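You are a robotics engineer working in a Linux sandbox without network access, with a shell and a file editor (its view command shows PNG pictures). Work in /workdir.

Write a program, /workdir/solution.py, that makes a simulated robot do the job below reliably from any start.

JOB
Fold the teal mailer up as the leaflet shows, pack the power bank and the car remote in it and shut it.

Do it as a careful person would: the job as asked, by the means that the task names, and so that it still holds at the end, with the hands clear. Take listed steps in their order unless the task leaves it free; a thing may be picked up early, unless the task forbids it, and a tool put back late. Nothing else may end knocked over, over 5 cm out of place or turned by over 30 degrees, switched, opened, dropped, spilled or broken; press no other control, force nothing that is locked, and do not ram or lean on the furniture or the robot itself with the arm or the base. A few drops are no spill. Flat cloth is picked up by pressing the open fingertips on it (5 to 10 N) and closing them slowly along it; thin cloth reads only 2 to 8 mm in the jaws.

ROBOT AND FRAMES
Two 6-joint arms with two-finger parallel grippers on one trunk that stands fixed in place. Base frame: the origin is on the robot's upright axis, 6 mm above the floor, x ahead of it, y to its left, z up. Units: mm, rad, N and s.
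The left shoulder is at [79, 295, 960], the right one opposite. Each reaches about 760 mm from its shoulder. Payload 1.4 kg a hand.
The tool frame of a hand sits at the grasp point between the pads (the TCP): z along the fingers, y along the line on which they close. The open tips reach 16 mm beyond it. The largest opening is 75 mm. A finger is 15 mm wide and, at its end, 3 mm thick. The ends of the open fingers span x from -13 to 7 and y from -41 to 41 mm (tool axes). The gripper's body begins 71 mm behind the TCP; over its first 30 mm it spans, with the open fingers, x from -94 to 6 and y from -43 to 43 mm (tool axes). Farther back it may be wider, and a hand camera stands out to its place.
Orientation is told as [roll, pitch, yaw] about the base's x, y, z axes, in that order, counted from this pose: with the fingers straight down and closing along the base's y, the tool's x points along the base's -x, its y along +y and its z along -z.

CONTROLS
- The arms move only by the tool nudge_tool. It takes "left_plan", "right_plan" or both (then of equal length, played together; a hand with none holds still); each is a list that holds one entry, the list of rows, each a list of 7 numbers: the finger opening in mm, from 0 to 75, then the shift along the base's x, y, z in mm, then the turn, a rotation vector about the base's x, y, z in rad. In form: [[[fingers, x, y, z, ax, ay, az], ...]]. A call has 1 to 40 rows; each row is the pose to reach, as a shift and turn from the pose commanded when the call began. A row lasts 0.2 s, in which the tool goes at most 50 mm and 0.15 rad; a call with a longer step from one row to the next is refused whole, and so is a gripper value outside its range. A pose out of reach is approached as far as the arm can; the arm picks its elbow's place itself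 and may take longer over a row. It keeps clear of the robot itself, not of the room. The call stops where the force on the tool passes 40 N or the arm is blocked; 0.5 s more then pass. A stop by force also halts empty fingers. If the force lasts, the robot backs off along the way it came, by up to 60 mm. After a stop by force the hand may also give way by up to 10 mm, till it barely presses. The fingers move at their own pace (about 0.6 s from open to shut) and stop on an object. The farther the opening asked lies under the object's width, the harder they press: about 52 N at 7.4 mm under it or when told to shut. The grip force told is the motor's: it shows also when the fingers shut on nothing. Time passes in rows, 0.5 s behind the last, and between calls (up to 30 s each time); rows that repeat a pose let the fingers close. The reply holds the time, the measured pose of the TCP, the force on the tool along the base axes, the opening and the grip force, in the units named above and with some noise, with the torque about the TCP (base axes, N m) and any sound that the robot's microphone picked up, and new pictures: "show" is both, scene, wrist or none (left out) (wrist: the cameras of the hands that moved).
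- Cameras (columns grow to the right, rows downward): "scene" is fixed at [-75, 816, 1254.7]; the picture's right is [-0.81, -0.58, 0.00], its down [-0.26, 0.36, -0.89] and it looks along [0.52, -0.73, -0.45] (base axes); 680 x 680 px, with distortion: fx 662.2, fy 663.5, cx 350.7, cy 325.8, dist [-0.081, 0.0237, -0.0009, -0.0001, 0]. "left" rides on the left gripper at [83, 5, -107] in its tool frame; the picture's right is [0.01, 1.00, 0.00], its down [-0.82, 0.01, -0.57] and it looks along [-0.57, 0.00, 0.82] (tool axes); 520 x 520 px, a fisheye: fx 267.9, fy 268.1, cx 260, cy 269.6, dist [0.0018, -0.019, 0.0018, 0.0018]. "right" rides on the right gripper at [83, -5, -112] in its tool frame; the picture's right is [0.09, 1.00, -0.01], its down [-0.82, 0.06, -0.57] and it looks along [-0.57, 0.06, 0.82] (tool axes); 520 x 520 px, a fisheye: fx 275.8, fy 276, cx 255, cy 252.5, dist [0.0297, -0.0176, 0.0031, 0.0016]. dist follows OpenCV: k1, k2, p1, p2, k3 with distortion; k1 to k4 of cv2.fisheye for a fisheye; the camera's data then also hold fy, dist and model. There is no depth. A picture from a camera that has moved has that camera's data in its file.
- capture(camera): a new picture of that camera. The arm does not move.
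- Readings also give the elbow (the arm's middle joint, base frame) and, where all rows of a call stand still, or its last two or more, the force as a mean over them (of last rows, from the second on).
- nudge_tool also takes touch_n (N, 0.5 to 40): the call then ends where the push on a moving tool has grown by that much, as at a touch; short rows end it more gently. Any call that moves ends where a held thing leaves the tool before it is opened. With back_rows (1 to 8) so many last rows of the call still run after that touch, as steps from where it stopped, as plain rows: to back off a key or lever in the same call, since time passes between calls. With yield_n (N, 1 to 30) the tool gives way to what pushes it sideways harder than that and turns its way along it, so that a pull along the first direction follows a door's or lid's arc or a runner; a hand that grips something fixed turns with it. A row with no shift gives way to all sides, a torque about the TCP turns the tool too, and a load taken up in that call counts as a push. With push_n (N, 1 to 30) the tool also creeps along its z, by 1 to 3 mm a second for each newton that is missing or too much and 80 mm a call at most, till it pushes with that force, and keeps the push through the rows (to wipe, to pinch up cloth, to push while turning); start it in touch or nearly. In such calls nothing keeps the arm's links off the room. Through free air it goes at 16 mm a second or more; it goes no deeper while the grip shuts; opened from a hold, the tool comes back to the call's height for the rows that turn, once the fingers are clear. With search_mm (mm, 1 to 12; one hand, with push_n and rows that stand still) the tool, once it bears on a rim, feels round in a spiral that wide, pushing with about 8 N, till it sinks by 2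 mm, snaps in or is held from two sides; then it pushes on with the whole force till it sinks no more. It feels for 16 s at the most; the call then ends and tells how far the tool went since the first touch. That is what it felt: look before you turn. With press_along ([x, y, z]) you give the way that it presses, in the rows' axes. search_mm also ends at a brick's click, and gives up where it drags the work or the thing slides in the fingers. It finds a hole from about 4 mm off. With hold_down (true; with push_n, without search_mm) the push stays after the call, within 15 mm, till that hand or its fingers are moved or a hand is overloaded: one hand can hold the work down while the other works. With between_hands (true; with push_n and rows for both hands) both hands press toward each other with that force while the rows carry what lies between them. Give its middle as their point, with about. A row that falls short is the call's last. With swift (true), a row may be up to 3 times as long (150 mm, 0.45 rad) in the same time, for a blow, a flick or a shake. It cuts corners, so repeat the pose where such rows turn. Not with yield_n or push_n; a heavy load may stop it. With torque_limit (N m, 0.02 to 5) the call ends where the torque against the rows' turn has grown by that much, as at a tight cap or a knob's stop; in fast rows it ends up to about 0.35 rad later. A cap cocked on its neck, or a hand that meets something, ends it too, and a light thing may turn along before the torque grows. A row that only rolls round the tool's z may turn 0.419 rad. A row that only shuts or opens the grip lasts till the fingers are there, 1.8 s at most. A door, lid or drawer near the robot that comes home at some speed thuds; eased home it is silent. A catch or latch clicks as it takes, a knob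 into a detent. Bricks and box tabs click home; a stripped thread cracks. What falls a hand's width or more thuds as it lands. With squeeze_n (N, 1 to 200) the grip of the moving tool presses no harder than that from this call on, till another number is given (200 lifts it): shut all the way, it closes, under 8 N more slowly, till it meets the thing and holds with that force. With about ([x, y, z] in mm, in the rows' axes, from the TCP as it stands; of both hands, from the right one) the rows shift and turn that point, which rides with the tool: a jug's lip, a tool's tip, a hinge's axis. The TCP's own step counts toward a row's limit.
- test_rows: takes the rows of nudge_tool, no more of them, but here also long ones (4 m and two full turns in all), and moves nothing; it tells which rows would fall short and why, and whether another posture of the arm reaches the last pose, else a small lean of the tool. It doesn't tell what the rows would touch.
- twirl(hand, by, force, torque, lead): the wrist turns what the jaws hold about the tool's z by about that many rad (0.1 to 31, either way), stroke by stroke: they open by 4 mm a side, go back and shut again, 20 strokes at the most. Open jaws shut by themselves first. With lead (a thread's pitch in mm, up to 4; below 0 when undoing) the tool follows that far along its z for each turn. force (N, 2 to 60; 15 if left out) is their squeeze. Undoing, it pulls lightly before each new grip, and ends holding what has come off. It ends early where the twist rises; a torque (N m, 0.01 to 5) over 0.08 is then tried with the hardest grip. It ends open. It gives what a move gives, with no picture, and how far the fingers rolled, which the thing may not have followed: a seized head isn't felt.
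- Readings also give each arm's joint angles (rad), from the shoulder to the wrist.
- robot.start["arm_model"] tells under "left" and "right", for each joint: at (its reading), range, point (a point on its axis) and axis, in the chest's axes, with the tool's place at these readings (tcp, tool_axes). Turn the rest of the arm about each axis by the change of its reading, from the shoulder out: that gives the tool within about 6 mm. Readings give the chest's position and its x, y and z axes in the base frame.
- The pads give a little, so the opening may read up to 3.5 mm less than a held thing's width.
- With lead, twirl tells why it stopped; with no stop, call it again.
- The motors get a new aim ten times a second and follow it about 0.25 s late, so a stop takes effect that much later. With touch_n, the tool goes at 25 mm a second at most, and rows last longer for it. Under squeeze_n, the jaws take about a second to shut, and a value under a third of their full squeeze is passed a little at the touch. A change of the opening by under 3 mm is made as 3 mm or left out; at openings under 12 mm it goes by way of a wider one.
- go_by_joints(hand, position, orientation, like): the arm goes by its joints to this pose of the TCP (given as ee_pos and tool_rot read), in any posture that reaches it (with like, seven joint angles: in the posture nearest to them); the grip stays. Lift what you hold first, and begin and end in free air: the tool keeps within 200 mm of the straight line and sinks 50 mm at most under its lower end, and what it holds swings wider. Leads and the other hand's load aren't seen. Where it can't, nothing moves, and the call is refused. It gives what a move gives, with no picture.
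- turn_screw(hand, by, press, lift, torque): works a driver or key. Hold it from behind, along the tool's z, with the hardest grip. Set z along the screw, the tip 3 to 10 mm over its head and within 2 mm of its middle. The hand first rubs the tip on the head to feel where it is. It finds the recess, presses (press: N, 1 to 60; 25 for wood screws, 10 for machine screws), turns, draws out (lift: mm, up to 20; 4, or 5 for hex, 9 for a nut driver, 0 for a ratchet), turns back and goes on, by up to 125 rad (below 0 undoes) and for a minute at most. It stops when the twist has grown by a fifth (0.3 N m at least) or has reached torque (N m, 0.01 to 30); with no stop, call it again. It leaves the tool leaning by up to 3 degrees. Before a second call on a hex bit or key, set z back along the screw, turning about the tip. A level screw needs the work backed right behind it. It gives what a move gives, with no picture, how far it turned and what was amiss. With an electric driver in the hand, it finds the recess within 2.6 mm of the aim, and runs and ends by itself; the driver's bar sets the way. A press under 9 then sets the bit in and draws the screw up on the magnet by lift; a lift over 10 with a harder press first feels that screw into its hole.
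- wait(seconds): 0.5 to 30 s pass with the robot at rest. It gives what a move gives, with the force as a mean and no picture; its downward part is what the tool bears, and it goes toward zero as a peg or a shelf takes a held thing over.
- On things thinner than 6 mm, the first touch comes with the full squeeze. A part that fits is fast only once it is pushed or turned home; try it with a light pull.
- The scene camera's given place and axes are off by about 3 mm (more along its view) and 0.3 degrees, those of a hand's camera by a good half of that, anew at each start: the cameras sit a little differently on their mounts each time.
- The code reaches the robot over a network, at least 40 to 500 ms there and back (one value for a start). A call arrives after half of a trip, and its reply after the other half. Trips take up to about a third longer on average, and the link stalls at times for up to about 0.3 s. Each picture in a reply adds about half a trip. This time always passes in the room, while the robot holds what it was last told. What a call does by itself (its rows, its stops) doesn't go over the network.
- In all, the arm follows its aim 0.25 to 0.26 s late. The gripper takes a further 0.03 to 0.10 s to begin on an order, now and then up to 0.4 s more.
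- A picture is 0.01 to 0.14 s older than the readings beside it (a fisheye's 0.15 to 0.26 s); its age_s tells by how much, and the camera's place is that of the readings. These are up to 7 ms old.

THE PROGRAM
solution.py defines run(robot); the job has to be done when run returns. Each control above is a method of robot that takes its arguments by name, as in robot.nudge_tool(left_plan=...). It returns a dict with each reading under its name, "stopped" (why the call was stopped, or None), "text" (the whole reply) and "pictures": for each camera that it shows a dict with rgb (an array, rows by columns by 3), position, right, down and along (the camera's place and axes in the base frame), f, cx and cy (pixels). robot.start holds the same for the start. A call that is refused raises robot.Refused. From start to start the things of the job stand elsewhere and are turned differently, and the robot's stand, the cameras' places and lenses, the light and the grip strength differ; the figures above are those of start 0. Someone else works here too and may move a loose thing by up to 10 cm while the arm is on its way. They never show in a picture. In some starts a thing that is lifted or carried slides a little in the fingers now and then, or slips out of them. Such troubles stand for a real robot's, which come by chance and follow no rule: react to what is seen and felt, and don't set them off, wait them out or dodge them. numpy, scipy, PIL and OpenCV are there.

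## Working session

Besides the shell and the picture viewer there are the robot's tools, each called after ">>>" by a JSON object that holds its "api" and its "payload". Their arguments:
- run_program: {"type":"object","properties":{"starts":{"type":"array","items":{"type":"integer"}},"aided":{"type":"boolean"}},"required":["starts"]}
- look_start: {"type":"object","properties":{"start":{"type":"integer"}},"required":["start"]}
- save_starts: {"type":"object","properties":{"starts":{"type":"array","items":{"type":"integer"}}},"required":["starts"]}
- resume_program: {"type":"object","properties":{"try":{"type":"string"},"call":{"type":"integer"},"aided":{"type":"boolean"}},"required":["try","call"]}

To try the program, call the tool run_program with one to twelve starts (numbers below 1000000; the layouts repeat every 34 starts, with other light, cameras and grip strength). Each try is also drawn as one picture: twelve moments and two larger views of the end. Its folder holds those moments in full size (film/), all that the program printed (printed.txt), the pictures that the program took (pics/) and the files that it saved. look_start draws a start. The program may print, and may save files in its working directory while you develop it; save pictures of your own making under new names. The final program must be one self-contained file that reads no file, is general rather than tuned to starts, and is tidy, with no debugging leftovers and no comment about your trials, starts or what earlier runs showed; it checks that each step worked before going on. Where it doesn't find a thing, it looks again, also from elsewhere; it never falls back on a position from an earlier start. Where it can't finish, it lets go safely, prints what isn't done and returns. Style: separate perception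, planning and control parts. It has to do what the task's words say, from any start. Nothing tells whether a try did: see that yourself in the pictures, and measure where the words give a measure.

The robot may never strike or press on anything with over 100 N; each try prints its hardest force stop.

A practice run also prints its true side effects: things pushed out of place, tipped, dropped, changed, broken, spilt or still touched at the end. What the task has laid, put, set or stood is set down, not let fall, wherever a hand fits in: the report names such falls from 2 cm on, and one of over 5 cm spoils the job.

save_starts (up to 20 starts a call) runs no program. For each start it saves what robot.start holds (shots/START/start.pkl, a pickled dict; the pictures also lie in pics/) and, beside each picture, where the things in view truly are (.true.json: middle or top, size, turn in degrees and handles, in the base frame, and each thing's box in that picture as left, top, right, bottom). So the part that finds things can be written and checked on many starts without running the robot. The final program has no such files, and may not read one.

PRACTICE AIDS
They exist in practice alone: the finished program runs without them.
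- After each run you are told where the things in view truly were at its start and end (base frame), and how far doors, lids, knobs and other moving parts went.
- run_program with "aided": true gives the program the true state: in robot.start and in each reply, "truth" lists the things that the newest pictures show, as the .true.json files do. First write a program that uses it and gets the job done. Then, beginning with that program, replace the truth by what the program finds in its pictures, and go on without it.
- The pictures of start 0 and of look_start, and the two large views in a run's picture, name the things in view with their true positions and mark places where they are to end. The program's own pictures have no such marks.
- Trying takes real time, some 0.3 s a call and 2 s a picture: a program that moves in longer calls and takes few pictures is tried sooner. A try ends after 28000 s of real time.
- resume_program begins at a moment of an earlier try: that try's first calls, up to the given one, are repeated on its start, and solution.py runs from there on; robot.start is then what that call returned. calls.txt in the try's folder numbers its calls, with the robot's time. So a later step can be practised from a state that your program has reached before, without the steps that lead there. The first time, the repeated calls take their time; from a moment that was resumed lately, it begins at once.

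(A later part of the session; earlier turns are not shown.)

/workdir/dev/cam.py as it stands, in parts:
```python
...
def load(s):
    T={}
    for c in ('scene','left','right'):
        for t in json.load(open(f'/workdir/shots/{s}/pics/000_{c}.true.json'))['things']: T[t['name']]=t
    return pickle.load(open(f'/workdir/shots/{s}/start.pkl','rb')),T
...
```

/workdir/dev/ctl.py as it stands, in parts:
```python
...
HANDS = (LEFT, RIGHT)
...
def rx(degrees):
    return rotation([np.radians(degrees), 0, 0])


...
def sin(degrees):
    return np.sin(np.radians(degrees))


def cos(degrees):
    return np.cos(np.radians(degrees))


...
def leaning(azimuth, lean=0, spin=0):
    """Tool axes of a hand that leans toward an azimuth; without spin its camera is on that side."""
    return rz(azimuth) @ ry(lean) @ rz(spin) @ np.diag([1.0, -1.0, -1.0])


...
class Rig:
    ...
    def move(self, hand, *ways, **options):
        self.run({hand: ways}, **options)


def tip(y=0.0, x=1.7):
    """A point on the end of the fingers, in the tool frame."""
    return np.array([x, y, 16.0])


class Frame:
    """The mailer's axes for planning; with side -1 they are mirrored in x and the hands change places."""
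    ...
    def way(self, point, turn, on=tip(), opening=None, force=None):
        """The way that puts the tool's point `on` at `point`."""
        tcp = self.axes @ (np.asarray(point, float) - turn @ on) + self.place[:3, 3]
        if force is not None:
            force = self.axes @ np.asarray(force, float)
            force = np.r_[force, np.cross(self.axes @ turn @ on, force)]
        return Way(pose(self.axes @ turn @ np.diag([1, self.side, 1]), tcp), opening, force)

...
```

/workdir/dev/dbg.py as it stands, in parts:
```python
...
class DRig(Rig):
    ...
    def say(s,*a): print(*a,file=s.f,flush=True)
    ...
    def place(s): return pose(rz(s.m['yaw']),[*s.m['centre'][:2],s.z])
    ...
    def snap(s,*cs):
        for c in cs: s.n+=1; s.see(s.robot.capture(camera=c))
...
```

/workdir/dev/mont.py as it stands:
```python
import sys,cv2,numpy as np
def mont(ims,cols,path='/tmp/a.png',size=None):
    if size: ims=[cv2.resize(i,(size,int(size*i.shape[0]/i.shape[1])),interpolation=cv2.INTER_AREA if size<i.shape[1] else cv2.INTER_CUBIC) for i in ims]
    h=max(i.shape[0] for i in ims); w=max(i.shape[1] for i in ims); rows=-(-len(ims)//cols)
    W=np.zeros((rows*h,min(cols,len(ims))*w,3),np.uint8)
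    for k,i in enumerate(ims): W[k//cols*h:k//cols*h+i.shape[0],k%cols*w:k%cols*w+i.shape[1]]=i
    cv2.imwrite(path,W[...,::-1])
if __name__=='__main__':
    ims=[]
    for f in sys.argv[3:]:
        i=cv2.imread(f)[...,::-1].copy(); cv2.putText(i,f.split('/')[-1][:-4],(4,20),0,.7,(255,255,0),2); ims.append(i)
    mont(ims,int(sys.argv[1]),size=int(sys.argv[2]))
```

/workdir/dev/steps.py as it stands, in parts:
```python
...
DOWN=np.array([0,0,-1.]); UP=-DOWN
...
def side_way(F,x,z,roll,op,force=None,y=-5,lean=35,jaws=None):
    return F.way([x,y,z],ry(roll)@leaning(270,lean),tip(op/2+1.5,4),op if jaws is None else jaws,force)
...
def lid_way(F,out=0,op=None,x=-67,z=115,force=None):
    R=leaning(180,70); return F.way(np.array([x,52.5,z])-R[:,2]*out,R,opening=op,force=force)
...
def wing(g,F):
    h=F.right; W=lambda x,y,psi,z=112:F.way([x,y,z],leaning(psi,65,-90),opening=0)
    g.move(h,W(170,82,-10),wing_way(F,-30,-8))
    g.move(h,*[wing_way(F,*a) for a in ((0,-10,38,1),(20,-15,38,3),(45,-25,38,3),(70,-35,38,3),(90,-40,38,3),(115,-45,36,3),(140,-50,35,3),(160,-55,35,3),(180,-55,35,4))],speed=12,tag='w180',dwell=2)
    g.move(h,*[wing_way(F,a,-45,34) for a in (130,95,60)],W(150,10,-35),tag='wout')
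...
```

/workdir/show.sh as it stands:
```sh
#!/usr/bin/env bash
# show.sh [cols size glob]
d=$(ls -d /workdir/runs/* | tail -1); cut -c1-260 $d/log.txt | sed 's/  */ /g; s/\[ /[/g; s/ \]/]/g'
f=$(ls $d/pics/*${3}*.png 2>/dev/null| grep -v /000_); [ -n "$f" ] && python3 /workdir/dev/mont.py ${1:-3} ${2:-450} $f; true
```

```bash
cd /workdir && cat solution.py; ls runs; ls runs/054_start27; cat runs/054_start27/log.txt | cut -c1-200 | sed 's/  */ /g'; for r in 034 036; do echo == $r; cat runs/${r}_*/solution.py; done
```

```text
import sys; sys.path.insert(0,'/workdir/dev')
from dbg import *
from steps import *
def run(robot):
  g=DRig(robot); L,R=HANDS
  try:
    G=Frame(g.place()); S=lambda *a,**k:side_way(G,*a,**k)
    def go(*w,**k):
      g.move(R,S(*w,**k),speed=6,dwell=1); a=g.ang; r=g.reply; o,t,i=a['row'],a['rwt'],a['riw']
      g.say(g.n,w[:4],G.locate(g.true_pose(R),tip(r['right_opening']/2+1.5,4)).round(),'o%.1f/%.0f Fz%.0f'%(r['right_opening'],r['right_grip_force'],r['right_force'][2]),o,t,i,'tab x%.1f z%.1f'%(88.3+58*cos(o)+6.9*cos(o+t)+59*cos(o+t+i),58*sin(o)+6.9*sin(o+t)+59*sin(o+t+i)))
    g.move(R,S(78,26,0,14),squeeze_n=4)
    go(79,26,0,10,jaws=0); go(79,26,0,10,jaws=0)
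    for z,f in ((24,4),(20,7),(16,9)): go(79,z,0,10,[0,0,-f],jaws=0)
    go(78,12,0,12,[0,0,-4],jaws=20); go(74,14,0,20); go(74,14,0,20)
    top_press(g,G)
  except Halted as e: g.say('HALT',e)
003_start3
004_start14
004_start27
005_start3
006_start27
007_start27
008_start27
009_start27
010_start27
011_start27
012_start27
013_start27
014_start27
015_start27
016_start27
017_start27
018_start27
019_start27
020_start27
021_start27
022_start27
023_start27
024_start27
025_start27
026_start0
026_start15
026_start27
027_start0
027_start27
028_start27
029_start27
030_start27
031_start27
032_start27
033_start27
034_start27
035_start27
036_start27
037_start27
038_start27
039_start27
040_start27
041_start27
042_start27
043_start27
044_start27
045_start27
046_start27
047_start27
048_start27
049_start27
050_start27
051_start27
052_start27
053_start27
054_start27
calls.txt
film
film.png
log.txt
printed.txt
solution.py
state.pkl
139 (79, 26, 0, 10) [80. -6. 25.] o8.9/28 Fz0 89.9 73.4 106.8 tab x81.9 z1.0
140 (79, 26, 0, 10) [80. -6. 25.] o8.9/29 Fz1 89.9 73.4 106.8 tab x81.9 z1.0
141 (79, 24, 0, 10) [80. -7. 24.] o8.9/30 Fz9 89.9 73.4 106.8 tab x81.9 z1.0
142 (79, 20, 0, 10) [81. -6. 23.] o8.9/29 Fz21 90.3 73.9 106.3 tab x81.9 z0.9
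 > 143 heard: click, click
143 (79, 16, 0, 10) [82. -7. 20.] o8.9/30 Fz27 90.4 80.2 100.2 tab x81.9 z0.1
144 (78, 12, 0, 12) [ 78. -12. 7.] o19.9/0 Fz1 89.6 81.2 98.0 tab x80.7 z0.1
145 (74, 14, 0, 20) [74. -7. 13.] o19.9/0 Fz-1 89.6 81.2 98.0 tab x80.7 z0.1
146 (74, 14, 0, 20) [74. -7. 13.] o19.9/0 Fz-1 89.6 81.2 98.0 tab x80.7 z0.1
148 top10 r e[ 2 -4 -2] F[ 0 -1 10] o5/0 |408 7 734 y-89 t0| riw=98 bw=89 rwt=81 row=90 rbe=90 fw=89 rfe=90 lbe=90 tf=18 low=90 lfe=90 lwt=84 liw=96
149 top18 r e[ 3 -6 -4] F[-2 1 12] o5/0 |408 7 734 y-89 t0|
150 top25 r e[ 4 -8 -6] F[ 0 -1 20] o5/0 |408 7 734 y-89 t0| rwt=83
151 out r e[ 0 0 -2] F[0 3 0] o30/0 |408 7 734 y-89 t0| riw=95
== 034
import sys; sys.path.insert(0,'/workdir/dev')
from dbg import *
from steps import *
def run(robot):
  g=DRig(robot); L,R=HANDS
  try:
    for k in range(3):
      if g.ang.get('fw',0)<13: scoop(g,R,[-25,-110.5,0],-90,180,angles={'front':g.ang.get('fw',0)})
    if g.ang['fw']<13: return
    F=Frame(g.place()); RL=rx(-35)@leaning(180,10); RR=lambda b:rx(b)@leaning(180,5)
    g.run({L:[F.way([0,12,40],RL,tip(0,7),0)],R:[F.way([-25,-130,60],RR(20),tip(),0),F.way([-25,-125,15],RR(48),tip(),0)]},dwell=1)
    an={'front':g.ang.get('fw',20)}; FR=g.sight(R,an); FL=Frame(g.place())
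    g.move(L,FL.way([0,12,8],RL,tip(0,7)),FL.way([0,12,1.5],RL,tip(0,7),force=DOWN*22),speed=6,tag='hold')
    arc=lambda a,b,r=46:FR.way([-25,FRONT-r*cos(a),r*sin(a)],RR(b),tip(3))
    g.move(R,FR.way([-25,-118,6],RR(48),tip(3)),arc(7,48),speed=8,tag='under',show='wrist')
    for a in ((20,48),(40,48),(60,48),(80,48),(100,45),(120,40),(140,35),(155,30),(168,30)): g.move(R,arc(*a),speed=8,tag='arc%d'%a[0],dwell=2)
    g.snap('scene')
    g.move(R,arc(140,35),arc(110,40),arc(80,45),arc(60,45,60),speed=15,tag='off',show='wrist')
    g.move(L,FL.way([0,12,5],RL,tip(0,7)),FL.way([0,12,60],RL,tip(0,7)))
    for k in range(3):
      if g.ang.get('tf',0)<13: scoop(g,L,[0,264,0],90,180,width=52,angles={'front':g.ang['fw']})
  except Halted as e: g.say('HALT',e)
== 036
import sys; sys.path.insert(0,'/workdir/dev')
from dbg import *
from steps import *
def run(robot):
  g=DRig(robot); L,R=HANDS
  try:
    F=Frame(g.place()); RH=leaning(260,35,10); RP=lambda b:rx(-b)@leaning(180,5); P=np.array([190,0,1.5])
    g.run({R:[F.way([100,-150,100],RH,tip(0,7),0),F.way(P+UP*60,RH,tip(0,7)),F.way(P+UP*15,RH,tip(0,7))],L:[F.way([30,290,60],RP(20),tip(),0),F.way([30,280,15],RP(48),tip(),0)]},dwell=1)
    g.move(R,F.way(P,RH,tip(0,7)),F.way(P,RH,tip(0,7),force=DOWN*16),speed=6,tag='hold')
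    arc=lambda a,b,r=46,n=0:F.way([20,BACK+r*cos(a),r*sin(a)],RP(b),tip(-3),force=n*np.array([0,-sin(a),cos(a)]))
    g.move(L,F.way([30,272,6],RP(48),tip(-3)),F.way([30,253,6],RP(48),tip(-3)),speed=8,tag='under')
    g.move(L,*[arc(*a) for a in ((10,48,196),(25,48,188),(45,45,182),(65,45,170),(85,45,150),(100,45,140),(115,45,135),(135,45,130))],speed=15,tag='long',show='scene')
    for a in ((138,45,90),(140,40,48,3),(150,30,48,6),(160,25,48,10),(165,20,48,14)): g.move(L,arc(*a),speed=8,tag='arc%d'%a[0],dwell=2,show='scene' if a[0] in (140,165) else 'none')
    g.move(L,arc(140,30),arc(110,48),arc(80,48),arc(50,48,60),arc(30,48,130),speed=15,tag='off',show='scene')
  except Halted as e: g.say('HALT',e)
```

View /workdir/start0/pics/000_scene.png

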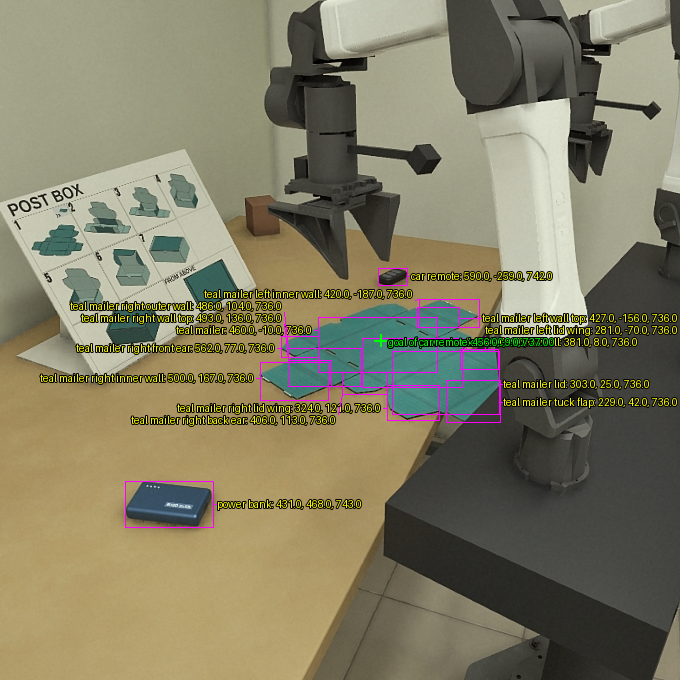

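```bash
cd /workdir && python3 - <<'E'
import json
for s in (0,27):
    d=json.load(open(f'shots/{s}/pics/000_scene.true.json'))
    print({k:v for k,v in d.items() if k!='things'})
    for t in d['things']:
        if 'mailer ' not in t['name'] or 'lid' in t['name'] or 'tuck' in t['name']: print(t)
E
ls runs/054_start27/film
```

```text
{'time_s': 0.0}
{'name': 'teal mailer', 'centre': [460.0, -10.0, 736.0], 'size': [176.0, 105.0, 3.0], 'yaw': 77.0, 'tilt': 0, 'foot_top_z': [734.0, 737.0], 'box': [318, 317, 437, 372]}
{'name': 'power bank', 'centre': [431.0, 468.0, 743.0], 'size': [87.0, 51.0, 17.0], 'yaw': -153.0, 'tilt': 0, 'foot_top_z': [734.0, 752.0], 'box': [125, 481, 213, 527]}
{'name': 'car remote', 'centre': [590.0, -259.0, 742.0], 'size': [67.0, 33.0, 16.0], 'yaw': 85.0, 'tilt': 0, 'foot_top_z': [734.0, 750.0], 'box': [378, 268, 407, 285]}
{'name': 'teal mailer right lid wing', 'centre': [324.0, 121.0, 736.0], 'handles': [[318.0, 143.0, 736.0]], 'moves': 'turns', 'axis': [0.98, -0.22, 0.0], 'pivot': [321.0, 100.0, 736.0], 'now': 0.0, 'shut_open': [90.0, 0.0], 'box': [387, 385, 439, 420]}
{'name': 'teal mailer lid', 'centre': [303.0, 25.0, 736.0], 'moves': 'turns', 'axis': [0.22, 0.98, 0.0], 'pivot': [353.0, 14.0, 736.0], 'now': -0.0, 'shut_open': [90.0, 0.0], 'box': [392, 351, 499, 414]}
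{'name': 'teal mailer tuck flap', 'centre': [229.0, 42.0, 736.0], 'handles': [[211.0, 46.0, 736.0]], 'moves': 'turns', 'axis': [0.22, 0.98, 0.0], 'pivot': [253.0, 36.0, 736.0], 'now': -0.0, 'shut_open': [90.0, 0.0], 'box': [446, 380, 500, 422]}
{'name': 'teal mailer left lid wing', 'centre': [281.0, -70.0, 736.0], 'handles': [[266.0, -87.0, 736.0]], 'moves': 'turns', 'axis': [-0.98, 0.22, 0.0], 'pivot': [287.0, -50.0, 736.0], 'now': 0.0, 'shut_open': [90.0, 0.0], 'box': [460, 349, 498, 369]}
{'time_s': 0.0}
{'name': 'teal mailer', 'centre': [452.0, -17.0, 734.0], 'size': [176.0, 105.0, 3.0], 'yaw': -91.0, 'tilt': 0, 'foot_top_z': [732.0, 735.0], 'box': [347, 359, 440, 419]}
{'name': 'power bank', 'centre': [521.0, 287.0, 740.0], 'size': [90.0, 53.0, 16.0], 'yaw': -98.0, 'tilt': 0, 'foot_top_z': [732.0, 748.0], 'box': [237, 455, 313, 515]}
{'name': 'car remote', 'centre': [495.0, -349.0, 741.0], 'size': [70.0, 35.0, 17.0], 'yaw': -1.0, 'tilt': 0, 'foot_top_z': [732.0, 750.0], 'box': [399, 304, 433, 319]}
00_298s.png
01_298s.png
02_298s.png
03_314s.png
04_314s.png
05_314s.png
06_314s.png
07_314s.png
08_314s.png
09_325s.png
10_325s.png
11_325s.png
```

View /workdir/runs/054_start27/film.png

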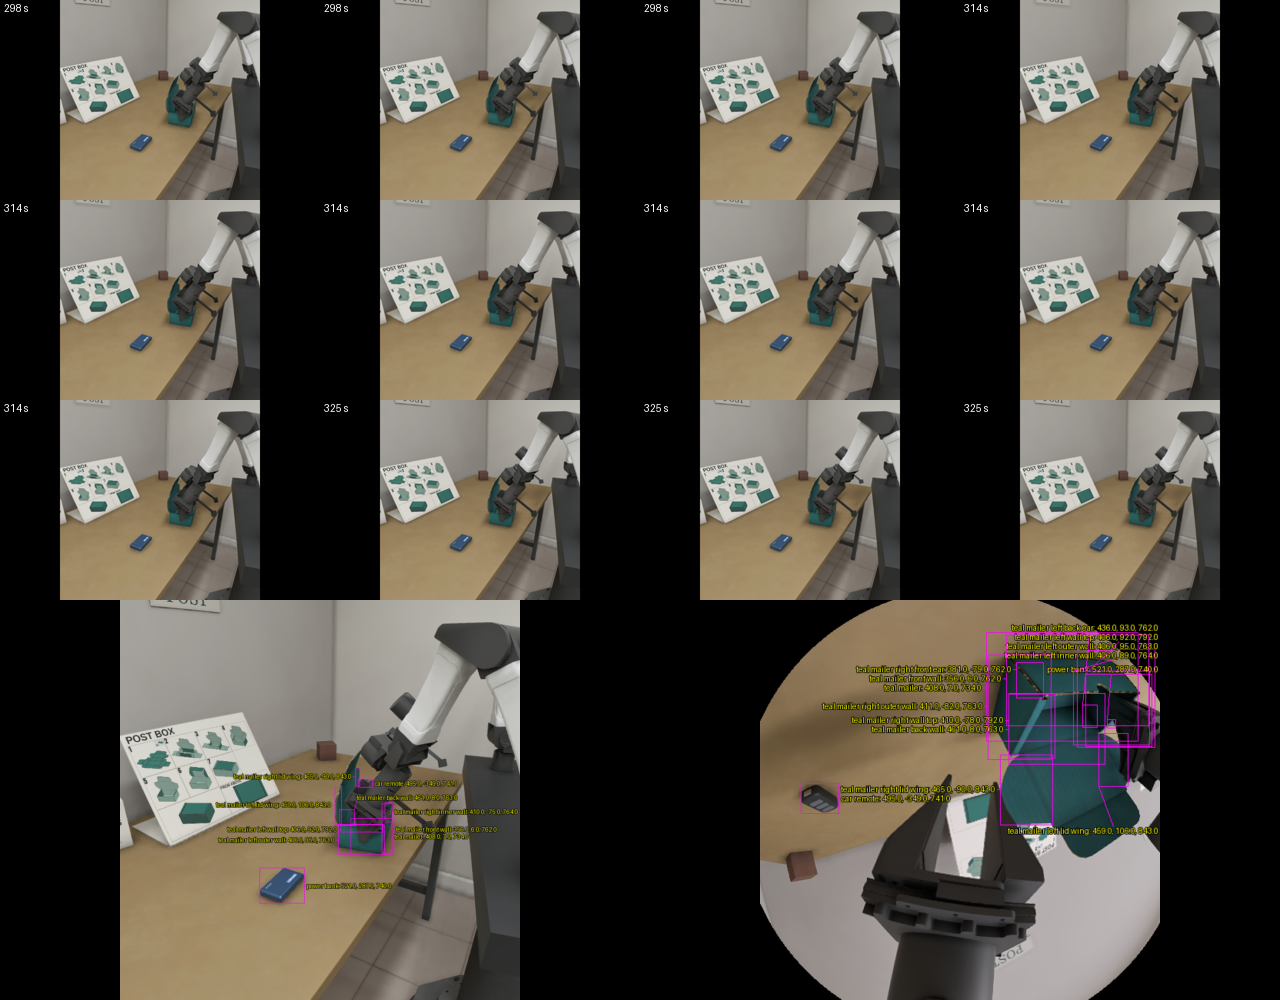

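```bash
cd /workdir && cat >> dev/steps.py <<'E'
def flaps(g):
    L,R=HANDS; G=Frame(g.place())
    g.move(L,lid_way(G,110,50),lid_way(G,70),squeeze_n=200); g.move(L,lid_way(G),speed=15); g.move(L,lid_way(G,op=0,force=DOWN*3),dwell=3,tag='lid')
    T=lambda a,r=42,n=0,x=50:G.way(np.array([x,52.5,160])+np.array([0,-sin(a),cos(a)])*r-np.array([0,-cos(a),-sin(a)])*5,leaning(np.interp(a,[0,60,140],[0,-10,-55]),45,np.interp(a,[60,140],[-90,-45])),opening=0,force=np.array([0,-cos(a),-sin(a)])*n)
    g.move(R,G.way([170,0,220],leaning(-10,45,-90),opening=0),T(-10,x=130),T(-10),tag='tuck0',squeeze_n=200)
    g.move(R,*[T(a,n=n) for a,n in ((15,2),(40,4),(65,4),(90,4),(115,4),(140,4))],speed=12,tag='tuck140',dwell=1)
    g.move(R,*[T(a) for a in (110,80,50)],T(50,x=170),tag='tout')
    wing(g,G)
    F=Frame(g.place(),-1); G=Frame(g.place())
    K=lambda x,op,jaws=None:F.way([x,56+op/8,106+(-45-x)*.2],leaning(180,75),tip(op/2+1.5),op if jaws is None else jaws)
    g.move(R,K(-120,35),K(-90,35)); g.move(R,K(-45,35),K(-45,20),speed=12,tag='fork'); g.move(R,K(-45,8,0),dwell=5,squeeze_n=25,tag='pinch')
    g.move(L,lid_way(G,op=30),dwell=2); g.move(L,lid_way(G,90),tag='loff'); F=Frame(g.place(),-1)
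    wing(g,F)
    g.move(R,K(-45,35),dwell=2,squeeze_n=200); g.move(R,K(-90,35),K(-150,35),tag='roff')
def shut_way(F,phi,beta,op,n=0,d=70,x=-10,lean=20,off=0):
    u=np.array([0,-sin(phi),cos(phi)]); nn=np.array([0,cos(phi),sin(phi)])
    return F.way(np.array([x,52.5,58])+u*d+nn*(1.5+off),rx(beta)@leaning(180,lean),tip(op/2,7),op,-nn*n)
def corner_way(F,phi,t,n=3,**k):
    half=(180-t)/2; return shut_way(F,phi,phi-half,64*sin(half)+3*cos(half),n,**k)
E
cat > solution.py <<'E'
import sys; sys.path.insert(0,'/workdir/dev')
from dbg import *
from steps import *
def run(robot):
  g=DRig(robot); L,R=HANDS
  try:
    for t in robot.start.get('truth',[]):
      if 'goal' in t['name']: g.say(t)
    F=Frame(g.place(),-1); S=lambda *a,**k:side_way(F,*a,**k)
    g.move(L,S(74,24,0,22),dwell=2); g.move(L,S(70,70,0,30,y=-30),S(150,110,30,30,y=-30),tag='lout')
    flaps(g); g.snap('scene',L)
    for t in g.reply.get('truth',[]):
      if 'goal' in t['name']: g.say(t)
    G=Frame(g.place()); H=lambda z,f=0:G.way([85,0,z],leaning(0,40,-90),tip(-3),0,DOWN*f)
    g.move(R,G.way([130,0,100],leaning(0,40,-90),opening=0),H(70)); g.move(R,H(60),H(60,12),speed=6,tag='hold')
    g.move(L,shut_way(G,0,0,75,d=150,off=10,x=-120,lean=40),shut_way(G,0,0,75,d=140,off=10,lean=35),shut_way(G,0,0,75,off=10,lean=25),tag='over')
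    for p in (0,10,18,24,30,38,48): g.move(L,shut_way(G,p,0,75,3),speed=8,tag='phi%d'%p)
    g.snap('scene',L)
    g.move(L,shut_way(G,48,5,62,3),speed=8,tag='sq62',dwell=2)
    for p,t in ((48,90),(48,110),(50,125),(60,122),(68,115)): g.move(L,corner_way(G,p,t),speed=8,tag='c%d,%d'%(p,t),dwell=2)
    g.snap(L)
    g.move(L,shut_way(G,68,15,55,3),shut_way(G,72,0,70,3),speed=8,tag='open')
    g.move(R,H(62),H(70),G.way([150,0,100],leaning(0,40,-90)),speed=15,tag='hoff')
    for p,n in ((80,4),(88,5),(90,10),(90,18)): g.move(L,shut_way(G,p,0,70,n),speed=6,tag='phi%d'%p,dwell=2)
    g.snap('scene')
    for p in (90,85,75,60): g.move(L,shut_way(G,p,0,70),speed=6,tag='back%d'%p,dwell=2)
  except Halted as e: g.say('HALT',e)
E
python dev/mock.py 54:151; python3 -c "
import sys; sys.path.insert(0,'dev')
from ctl import *
print(leaning(0,40,-90).round(2)); print(leaning(180,20).round(2))"
```

```text
mock ok, 99 s [] ['52 back75 l e[0 0 0]', '53 back60 l e[0 0 0]']
[[ 0.   -0.77 -0.64]
 [-1.   -0.    0.  ]
 [-0.    0.64 -0.77]]
[[-0.94  0.    0.34]
 [ 0.    1.   -0.  ]
 [-0.34  0.   -0.94]]
```

>>> {"api": "resume_program", "payload": {"try": "054_start27", "call": 151, "aided": true}}

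```text
start 27: the program ran to its end; ended at 426 s after 53 calls; force stops 0; side effects: post box flap is still touched; picture: runs/055_start27/film.png
truly, at the start (base frame, mm): teal mailer middle [452.0, -17.0, 734.0], turned -91.0 degrees; power bank middle [521.0, 287.0, 740.0], turned -98.0 degrees; teal mailer inside top [456.0, -17.0, 735.0], turned -91.0 degrees; car remote middle [495.0, -349.0, 741.0], turned -1.0 degrees; teal mailer left front ear middle [373.0, 91.0, 734.0], turned to -0.0 degrees (shut 90.0, open 0.0); teal mailer front wall middle [371.0, -17.0, 734.0], turned to 0.0 degrees (shut 90.0, open 0.0); teal mailer left outer wall middle [453.0, 100.0, 734.0], turned to -0.0 degrees (shut 90.0, open 0.0); teal mailer left wall top middle [454.0, 132.0, 734.0], turned to 0.0 degrees (shut 90.0, open 0.0); teal mailer right front ear middle [371.0, -124.0, 734.0], turned to -0.0 degrees (shut 90.0, open 0.0); teal mailer left inner wall middle [454.0, 164.0, 734.0], turned to 0.0 degrees (shut 90.0, open 0.0); teal mailer right outer wall middle [451.0, -135.0, 734.0], turned to -0.0 degrees (shut 90.0, open 0.0); teal mailer right wall top middle [451.0, -167.0, 734.0], turned to 0.0 degrees (shut 90.0, open 0.0); teal mailer right inner wall middle [450.0, -199.0, 734.0], turned to 0.0 degrees (shut 90.0, open 0.0); teal mailer left back ear middle [533.0, 90.0, 734.0], turned to 0.0 degrees (shut 90.0, open 0.0); teal mailer back wall middle [534.0, -18.0, 734.0], turned to -0.0 degrees (shut 90.0, open 0.0); teal mailer right back ear middle [531.0, -126.0, 734.0], turned to 0.0 degrees (shut 90.0, open 0.0)
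truly, at the end (base frame, mm): teal mailer middle [363.0, 19.0, 739.0], turned -94.0 degrees; power bank middle [521.0, 287.0, 740.0], turned -98.0 degrees; teal mailer inside top [367.0, 18.0, 740.0], turned -94.0 degrees; car remote middle [495.0, -349.0, 741.0], turned -1.0 degrees; teal mailer lid middle [409.0, 15.0, 841.0], turned to 21.1 degrees (shut 90.0, open 0.0); teal mailer tuck flap middle [371.0, 18.0, 894.0], turned to 66.4 degrees (shut 90.0, open 0.0); teal mailer left lid wing middle [393.0, 96.0, 836.0], turned to 84.5 degrees (shut 90.0, open 0.0); teal mailer right lid wing middle [384.0, -55.0, 836.0], turned to 103.1 degrees (shut 90.0, open 0.0); teal mailer back wall middle [418.0, 15.0, 763.0], turned to 89.0 degrees (shut 90.0, open 0.0); teal mailer left wall top middle [374.0, 103.0, 797.0], turned to 84.2 degrees (shut 90.0, open 0.0); teal mailer front wall middle [313.0, 22.0, 772.0], turned to 89.6 degrees (shut 90.0, open 0.0); teal mailer right wall top middle [363.0, -67.0, 797.0], turned to 83.9 degrees (shut 90.0, open 0.0); teal mailer left inner wall middle [371.0, 100.0, 769.0], turned to 95.1 degrees (shut 90.0, open 0.0); teal mailer left outer wall middle [372.0, 107.0, 768.0], turned to 89.5 degrees (shut 90.0, open 0.0); teal mailer left front ear middle [342.0, 105.0, 769.0], turned to 89.4 degrees (shut 90.0, open 0.0); teal mailer right inner wall middle [360.0, -63.0, 769.0], turned to 95.3 degrees (shut 90.0, open 0.0)
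truly, parts that move: teal mailer left front ear turns from 90 (shut) to 0 (open) degrees: -0 at the start, -0 to 89.9 on the way, 89.4 at the end; teal mailer front wall turns from 90 (shut) to 0 (open) degrees: 0 at the start, 0 to 89.6 on the way, 89.6 at the end; teal mailer left outer wall turns from 90 (shut) to 0 (open) degrees: -0 at the start, -0 to 90.4 on the way, 89.5 at the end; teal mailer left wall top turns from 90 (shut) to 0 (open) degrees: 0 at the start, 0 to 84.2 on the way, 84.2 at the end; teal mailer right front ear turns from 90 (shut) to 0 (open) degrees: -0 at the start, -0 to 90 on the way, 89.5 at the end; teal mailer left inner wall turns from 90 (shut) to 0 (open) degrees: 0 at the start, 0 to 96.8 on the way, 95.1 at the end; teal mailer right outer wall turns from 90 (shut) to 0 (open) degrees: -0 at the start, -0 to 90.4 on the way, 89.5 at the end; teal mailer right wall top turns from 90 (shut) to 0 (open) degrees: 0 at the start, 0 to 98.3 on the way, 83.9 at the end
```

```bash
cd /workdir && bash show.sh 3 450
```

```text
153 lout l e[0 0 0] F[0 1 0] o30/0 |408 7 734 y-89 t0| riw=95 bw=89 rwt=84 row=90 rbe=89 fw=89 rfe=89 lbe=90 tf=18 low=90 lfe=89 lwt=84 liw=95
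156 lid l e[-1 -1 -2] F[0 0 0] o2/54 |408 7 734 y-88 t0|
157 tuck0 r e[0 0 1] F[1 -5 -1] o0/39 |408 7 734 y-88 t0|
158 tuck140 r e[1 7 6] F[1 -2 4] o0/39 |406 7 737 y-87 t4| l=4 tf=132
159 tout r e[2 -1 0] F[0 -4 0] o0/39 |406 7 737 y-88 t3| tf=68
161 w180 r e[4 4 3] F[1 -2 0] o0/39 |414 6 734 y-86 t0| l=0 rlw=172 llw=-2
162 wout r e[-2 2 -1] F[-1 1 -3] o0/39 |413 6 734 y-87 t0| rlw=90
164 fork r e[1 -3 0] F[1 -3 0] o20/1 |412 7 734 y-88 t0| rlw=156
165 pinch r e[0 -2 0] F[1 -2 1] o6/26 |412 7 734 y-87 t0| rlw=172
167 loff l e[0 -1 -2] F[2 -3 0] o30/0 |413 8 734 y-88 t0|
169 w180 l e[-5 5 2] F[-1 -2 -1] o0/42 |422 11 734 y-93 t0| llw=162
170 wout l e[-2 0 -1] F[1 -1 0] o0/42 |422 11 734 y-93 t0| llw=84
172 roff r e[1 0 -1] F[-2 -2 0] o35/0 |422 16 734 y-94 t0| rlw=104
176 hold r e[4 0 -4] F[1 3 12] o0/42 |422 16 734 y-94 t0|
177 over l e[1 0 -3] F[1 3 0] o75/0 |422 16 734 y-94 t0|
178 phi0 l e[-1 -10 -2] F[-2 -2 0] o75/0 |422 17 734 y-94 t0| bw=91 l=4
179 phi10 l e[-5 -9 -4] F[2 3 1] o75/0 |410 20 734 y-88 t0| l=3
180 phi18 l e[-6 -12 -4] F[2 3 0] o75/0 |395 20 734 y-88 t0|
181 phi24 l e[-7 -13 -3] F[1 3 -1] o75/0 |387 20 734 y-88 t0|
182 phi30 l e[-6 -12 -4] F[0 1 0] o75/0 |381 20 734 y-88 t0|
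183 phi38 l e[-6 -12 -4] F[2 2 0] o75/0 |373 19 734 y-88 t0|
184 phi48 l e[-5 -11 -5] F[-1 1 -1] o75/0 |364 19 734 y-88 t0|
187 sq62 l e[-5 -12 -7] F[1 3 -1] o62/0 |358 19 734 y-88 t0|
188 c48,90 l e[-4 -12 -5] F[-1 -2 0] o47/0 |351 20 736 y-91 t3| l=-0 tf=67
189 c48,110 l e[-5 -3 -2] F[2 1 7] o43/32 |352 20 738 y-90 t3| tf=77
190 c50,125 l e[-5 3 1] F[1 1 8] o43/54 |351 21 737 y-91 t2| tf=87
191 c60,122 l e[-3 16 13] F[0 -3 15] o43/53 |350 22 737 y-92 t4| l=5 tf=97
192 c68,115 l e[-3 11 8] F[0 -1 10] o43/51 |357 22 760 y-92 t30| bw=89 l=56 llw=88 tf=76
194 open l e[1 7 1] F[0 -1 5] o68/3 |370 15 734 y-96 t0| bw=91 l=15 llw=84 tf=72
195 hoff r e[1 1 -1] F[1 0 0] o0/42 |368 18 734 y-94 t0| tf=74
196 phi80 l e[1 15 5] F[0 2 13] o69/4 |370 18 746 y-94 t13| l=32
197 phi88 l e[2 26 8] F[-2 3 14] o69/4 |373 18 756 y-94 t25| l=47 llw=88
198 phi90 l e[1 27 7] F[1 3 17] o70/5 |373 18 757 y-94 t26| bw=88 l=51
199 phi90 l e[0 25 5] F[1 4 20] o70/5 |373 18 757 y-94 t26|
201 back90 l e[2 29 8] F[-3 0 10] o69/3 |373 18 758 y-94 t27|
202 back85 l e[2 25 6] F[-1 2 8] o69/3 |370 18 755 y-94 t24| l=47
203 back75 l e[2 12 2] F[0 0 4] o69/3 |365 19 743 y-94 t10| l=29 llw=84
204 back60 l e[1 2 -1] F[-1 -1 0] o69/1 |363 19 739 y-94 t5| l=21 tf=66
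```

View /tmp/a.png

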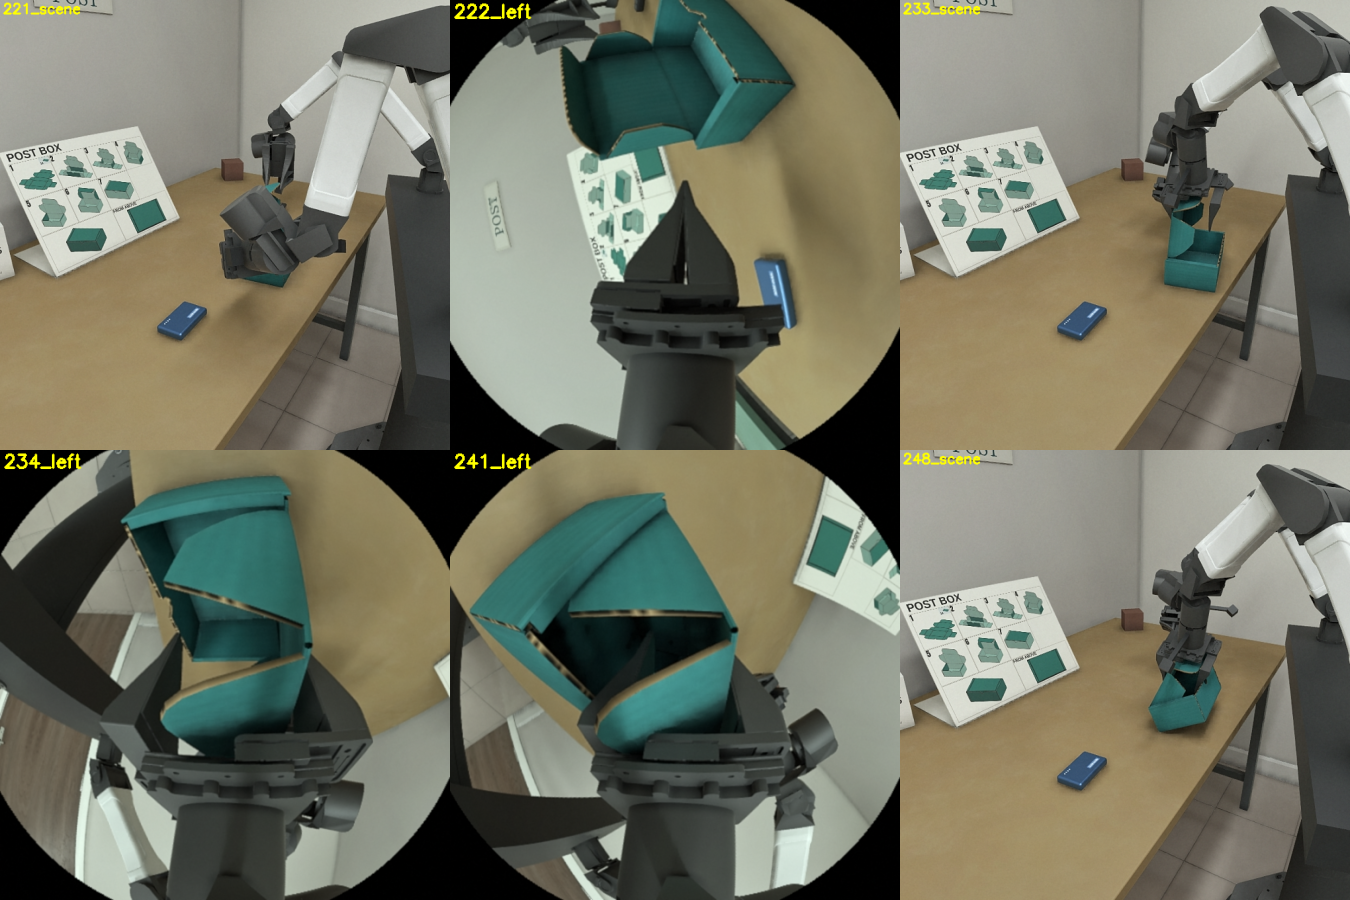

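```bash
cd /workdir && cat >> dev/steps.py <<'E'
def corner(phi,d=101.8): return np.array([0,52.5-d*sin(phi),58+d*cos(phi)])
def press_way(F,phi,f=None,lift=0,x=-15):
    lean=np.interp(phi,[0,45,70],[68,68,55]); R=leaning(230,lean); up=-R[:,2]
    slope=np.degrees(np.arctan2(up[2],-up[1])); past=22*np.hypot(*up[1:])
    gap=max(0,past*sin(phi+slope-90))/max(sin(phi),.1)
    a=np.interp(phi,[0,20,60],[12,6,3]); n=2.6/sin(phi+a) if f is None else f
    return F.way(corner(phi)+[x,0,1.5+gap+lift],R,np.array([7,0,-6.]),0,n*np.array([0,-sin(a),-cos(a)]))
def guide_way(F,phi,t,n=0,s=32,off=0):
    a=phi+t; e=np.array([0,-sin(a),cos(a)]); nn=np.array([0,cos(a),sin(a)])
    return F.way(corner(phi)+[40,0,0]+e*s+nn*(5+off),leaning(-45,50),opening=0,force=-nn*n)
E
cat > solution.py <<'E'
import sys; sys.path.insert(0,'/workdir/dev')
from dbg import *
from steps import *
def run(robot):
  g=DRig(robot); L,R=HANDS
  try:
    G=Frame(g.place()); B=lambda *p:G.way(p,leaning(-45,50),opening=0)
    g.move(R,B(150,-40,90),B(110,-90,70),B(40,-75,50),B(40,-59,45),tag='stop')
    g.move(L,press_way(G,0,0,30,-160),press_way(G,0,0,30),press_way(G,0,0,3),tag='over')
    for p in (0,10,18,24,30,38,48): g.move(L,press_way(G,p),speed=8,tag='phi%d'%p)
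    g.snap(R,L)
    g.move(R,B(40,-90,50),B(40,-90,110),guide_way(G,48,66,off=12),guide_way(G,48,66),speed=15,tag='tuck')
    for p,t in ((48,90),(48,110),(50,125),(60,122),(68,115)): g.run({L:[press_way(G,p)],R:[guide_way(G,p,t,2)]},speed=8,tag='c%d,%d'%(p,t),dwell=1)
    g.snap(L)
    g.move(R,B(40,-70,80),B(80,-110,80),speed=15,tag='boff')
    for p,n in ((80,4),(88,5),(90,10),(90,18)): g.move(L,press_way(G,p,n),speed=6,tag='phi%d'%p,dwell=2)
    g.snap('scene',R)
    for p in (90,85,75,60): g.move(L,press_way(G,p,0),speed=6,tag='back%d'%p,dwell=2)
    g.snap(R)
  except Halted as e: g.say('HALT',e)
E
python dev/mock.py 55:172; sed -n 170,176p runs/055_start27/calls.txt | cut -c1-100
```

```text
mock ok, 45 s [] ['28 back75 l e[0 0 0]', '29 back60 l e[0 0 0]']
170 375.3 s nudge_tool
171 376.5 s nudge_tool
172 378.2 s nudge_tool
173 378.3 s capture
174 378.6 s capture
175 382.7 s nudge_tool
176 384.6 s nudge_tool
```

>>> {"api": "resume_program", "payload": {"try": "055_start27", "call": 172, "aided": true}}

```text
start 27: the program ran to its end; ended at 424 s after 30 calls; force stops 0; side effects: post box lid is still touched; picture: runs/056_start27/film.png
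truly, at the start (base frame, mm): teal mailer middle [452.0, -17.0, 734.0], turned -91.0 degrees; power bank middle [521.0, 287.0, 740.0], turned -98.0 degrees; teal mailer inside top [456.0, -17.0, 735.0], turned -91.0 degrees; car remote middle [495.0, -349.0, 741.0], turned -1.0 degrees; teal mailer left front ear middle [373.0, 91.0, 734.0], turned to -0.0 degrees (shut 90.0, open 0.0); teal mailer front wall middle [371.0, -17.0, 734.0], turned to 0.0 degrees (shut 90.0, open 0.0); teal mailer left outer wall middle [453.0, 100.0, 734.0], turned to -0.0 degrees (shut 90.0, open 0.0); teal mailer left wall top middle [454.0, 132.0, 734.0], turned to 0.0 degrees (shut 90.0, open 0.0); teal mailer right front ear middle [371.0, -124.0, 734.0], turned to -0.0 degrees (shut 90.0, open 0.0); teal mailer left inner wall middle [454.0, 164.0, 734.0], turned to 0.0 degrees (shut 90.0, open 0.0); teal mailer right outer wall middle [451.0, -135.0, 734.0], turned to -0.0 degrees (shut 90.0, open 0.0); teal mailer right wall top middle [451.0, -167.0, 734.0], turned to 0.0 degrees (shut 90.0, open 0.0); teal mailer right inner wall middle [450.0, -199.0, 734.0], turned to 0.0 degrees (shut 90.0, open 0.0); teal mailer left back ear middle [533.0, 90.0, 734.0], turned to 0.0 degrees (shut 90.0, open 0.0); teal mailer back wall middle [534.0, -18.0, 734.0], turned to -0.0 degrees (shut 90.0, open 0.0); teal mailer right back ear middle [531.0, -126.0, 734.0], turned to 0.0 degrees (shut 90.0, open 0.0)
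truly, at the end (base frame, mm): teal mailer middle [429.0, 32.0, 734.0], turned -73.0 degrees; power bank middle [521.0, 287.0, 740.0], turned -98.0 degrees; car remote middle [495.0, -349.0, 741.0], turned -1.0 degrees; teal mailer tuck flap middle [369.0, 13.0, 825.0], turned to 53.1 degrees (shut 90.0, open 0.0); teal mailer lid middle [435.0, 33.0, 814.0], turned to 62.5 degrees (shut 90.0, open 0.0); teal mailer front wall middle [380.0, 16.0, 762.0], turned to 90.8 degrees (shut 90.0, open 0.0); teal mailer left lid wing middle [402.0, 104.0, 795.0], turned to 88.3 degrees (shut 90.0, open 0.0); teal mailer right lid wing middle [447.0, -38.0, 796.0], turned to 103.2 degrees (shut 90.0, open 0.0); teal mailer left wall top middle [404.0, 113.0, 792.0], turned to 84.1 degrees (shut 90.0, open 0.0); teal mailer right wall top middle [455.0, -50.0, 792.0], turned to 83.9 degrees (shut 90.0, open 0.0); teal mailer left front ear middle [376.0, 104.0, 761.0], turned to 89.5 degrees (shut 90.0, open 0.0); teal mailer left inner wall middle [405.0, 109.0, 764.0], turned to 95.1 degrees (shut 90.0, open 0.0); teal mailer back wall middle [479.0, 47.0, 763.0], turned to 91.3 degrees (shut 90.0, open 0.0); teal mailer left outer wall middle [403.0, 116.0, 763.0], turned to 89.6 degrees (shut 90.0, open 0.0); teal mailer right front ear middle [427.0, -58.0, 761.0], turned to 89.5 degrees (shut 90.0, open 0.0); teal mailer right outer wall middle [456.0, -53.0, 763.0], turned to 89.6 degrees (shut 90.0, open 0.0)
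truly, parts that move: teal mailer left front ear turns from 90 (shut) to 0 (open) degrees: -0 at the start, -0 to 89.6 on the way, 89.5 at the end; teal mailer front wall turns from 90 (shut) to 0 (open) degrees: 0 at the start, 0 to 91.3 on the way, 90.8 at the end; teal mailer left outer wall turns from 90 (shut) to 0 (open) degrees: -0 at the start, -0 to 90.1 on the way, 89.6 at the end; teal mailer left wall top turns from 90 (shut) to 0 (open) degrees: 0 at the start, 0 to 84.2 on the way, 84.1 at the end; teal mailer right front ear turns from 90 (shut) to 0 (open) degrees: -0 at the start, -0 to 89.5 on the way, 89.5 at the end; teal mailer left inner wall turns from 90 (shut) to 0 (open) degrees: 0 at the start, 0 to 96.3 on the way, 95.1 at the end; teal mailer right outer wall turns from 90 (shut) to 0 (open) degrees: -0 at the start, -0 to 89.6 on the way, 89.6 at the end; teal mailer right wall top turns from 90 (shut) to 0 (open) degrees: 0 at the start, 0 to 83.9 on the way, 83.9 at the end
```

```bash
cd /workdir && bash show.sh 3 400
```

```text
173 stop r e[-1 -2 -1] F[1 -2 1] o0/42 |422 16 734 y-94 t0| riw=95 bw=90 rwt=84 row=90 rbe=90 fw=89 rlw=104 rfe=89 lbe=90 llw=84 tf=68 low=90 lfe=89 lwt=84 liw=95
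174 over l e[0 2 -1] F[0 -1 2] o0/42 |422 16 734 y-94 t0|
175 phi0 l e[0 -4 -6] F[-1 -1 13] o0/42 |422 16 735 y-94 t1| l=2
176 phi10 l e[1 -1 -2] F[-1 0 8] o0/42 |422 16 734 y-94 t0| l=9
177 phi18 l e[0 -2 -1] F[1 1 6] o0/42 |422 16 734 y-94 t0| l=16
178 phi24 l e[0 1 0] F[0 2 5] o0/42 |422 16 734 y-94 t0| l=21
179 phi30 l e[0 2 2] F[0 2 3] o0/42 |422 17 734 y-93 t0| l=26
180 phi38 l e[-2 5 5] F[0 1 6] o0/41 |422 20 734 y-88 t0| l=31 tf=66
181 phi48 l e[-1 3 2] F[-1 0 1] o0/42 |427 22 734 y-82 t0| l=45 llw=88
184 tuck r e[0 -2 1] F[2 -3 1] o0/41 |427 22 734 y-82 t0| l=48
185 c48,90 l e[-2 -1 -2] F[0 0 3] o0/42 r e[2 0 1] F[-1 2 0] o0/41 |427 22 734 y-82 t0| tf=70
186 c48,110 l e[-2 -2 -4] F[0 -1 2] o0/41 r e[2 1 2] F[1 -1 1] o0/42 |428 24 734 y-80 t0| tf=81
187 c50,125 l e[-4 0 -5] F[1 1 1] o0/42 r e[1 2 2] F[0 -1 2] o0/41 |431 29 734 y-75 t0| l=53 tf=83
188 c60,122 l e[-3 0 -2] F[-1 1 2] o0/42 r e[1 4 3] F[1 -1 1] o0/42 |429 32 734 y-73 t0| l=62
189 c68,115 l e[-3 0 -2] F[0 0 1] o0/41 r e[1 5 4] F[1 -1 2] o0/42 |429 32 734 y-73 t0| l=69 tf=73
191 boff r e[0 0 0] F[0 2 -1] o0/41 |429 32 734 y-73 t0| tf=68
192 phi80 l e[-4 -3 -6] F[-2 -1 2] o0/42 |429 32 734 y-73 t0| l=83 tf=65
193 phi88 l e[2 2 2] F[1 0 5] o0/42 |429 32 734 y-73 t0| l=85 tf=55
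194 phi90 l e[1 2 1] F[1 0 10] o0/41 |429 32 734 y-73 t0| tf=48
195 phi90 l e[-3 -3 -3] F[0 1 15] o0/42 |429 32 734 y-73 t0| l=87 fw=91 tf=42
198 back90 l e[4 2 4] F[0 1 1] o0/42 |429 32 734 y-73 t0| tf=47
199 back85 l e[1 1 2] F[0 1 0] o0/42 |429 32 734 y-73 t0| l=83 tf=53
200 back75 l e[0 1 0] F[0 0 -1] o0/42 |429 32 734 y-73 t0| l=75
201 back60 l e[0 0 -1] F[1 1 -1] o0/42 |429 32 734 y-73 t0| l=62
```

View /tmp/a.png

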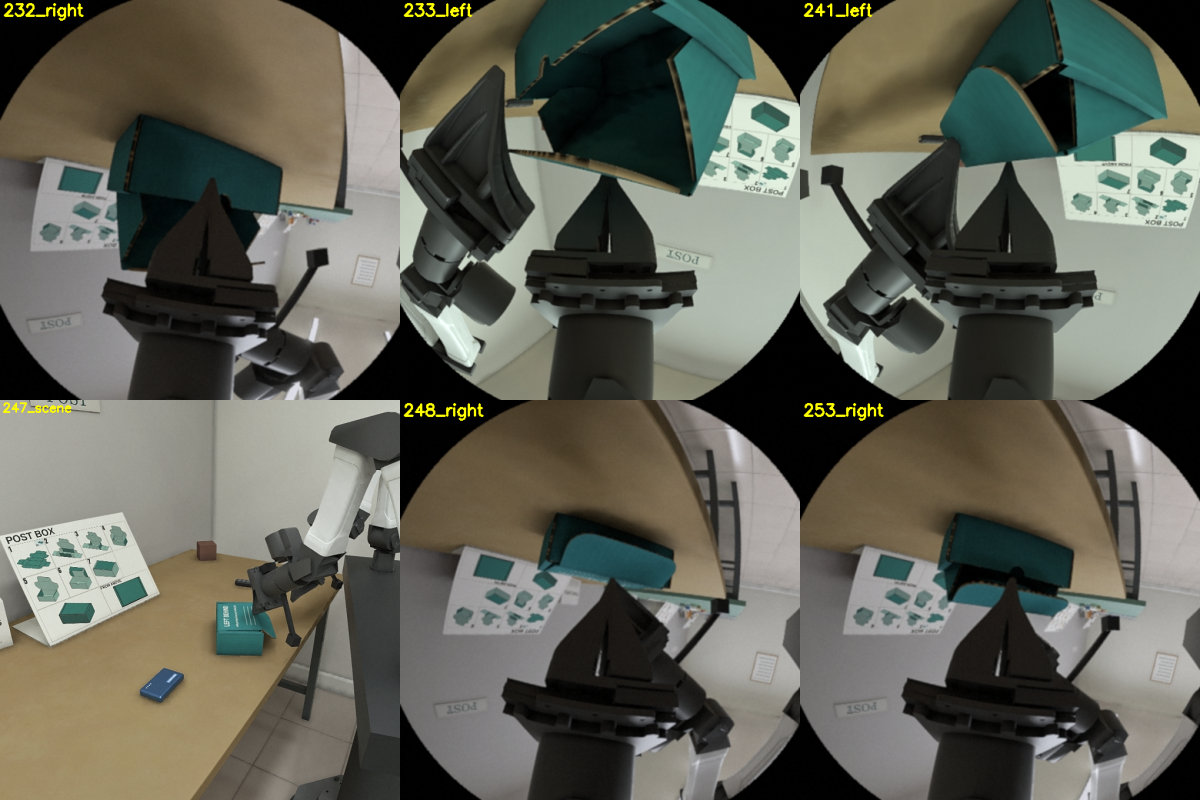

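```bash
cd /workdir
python3 - <<'E'
import cv2,glob
a=cv2.imread('runs/055_start27/pics/221_scene.png')[200:420,0:250]
b=cv2.imread('start0/pics/000_scene.png')[140:360,0:250]
cv2.imwrite('/tmp/a.png',cv2.resize(cv2.hconcat([a,b]),None,fx=3,fy=3,interpolation=cv2.INTER_CUBIC))
E
```

```text
(no output)
```

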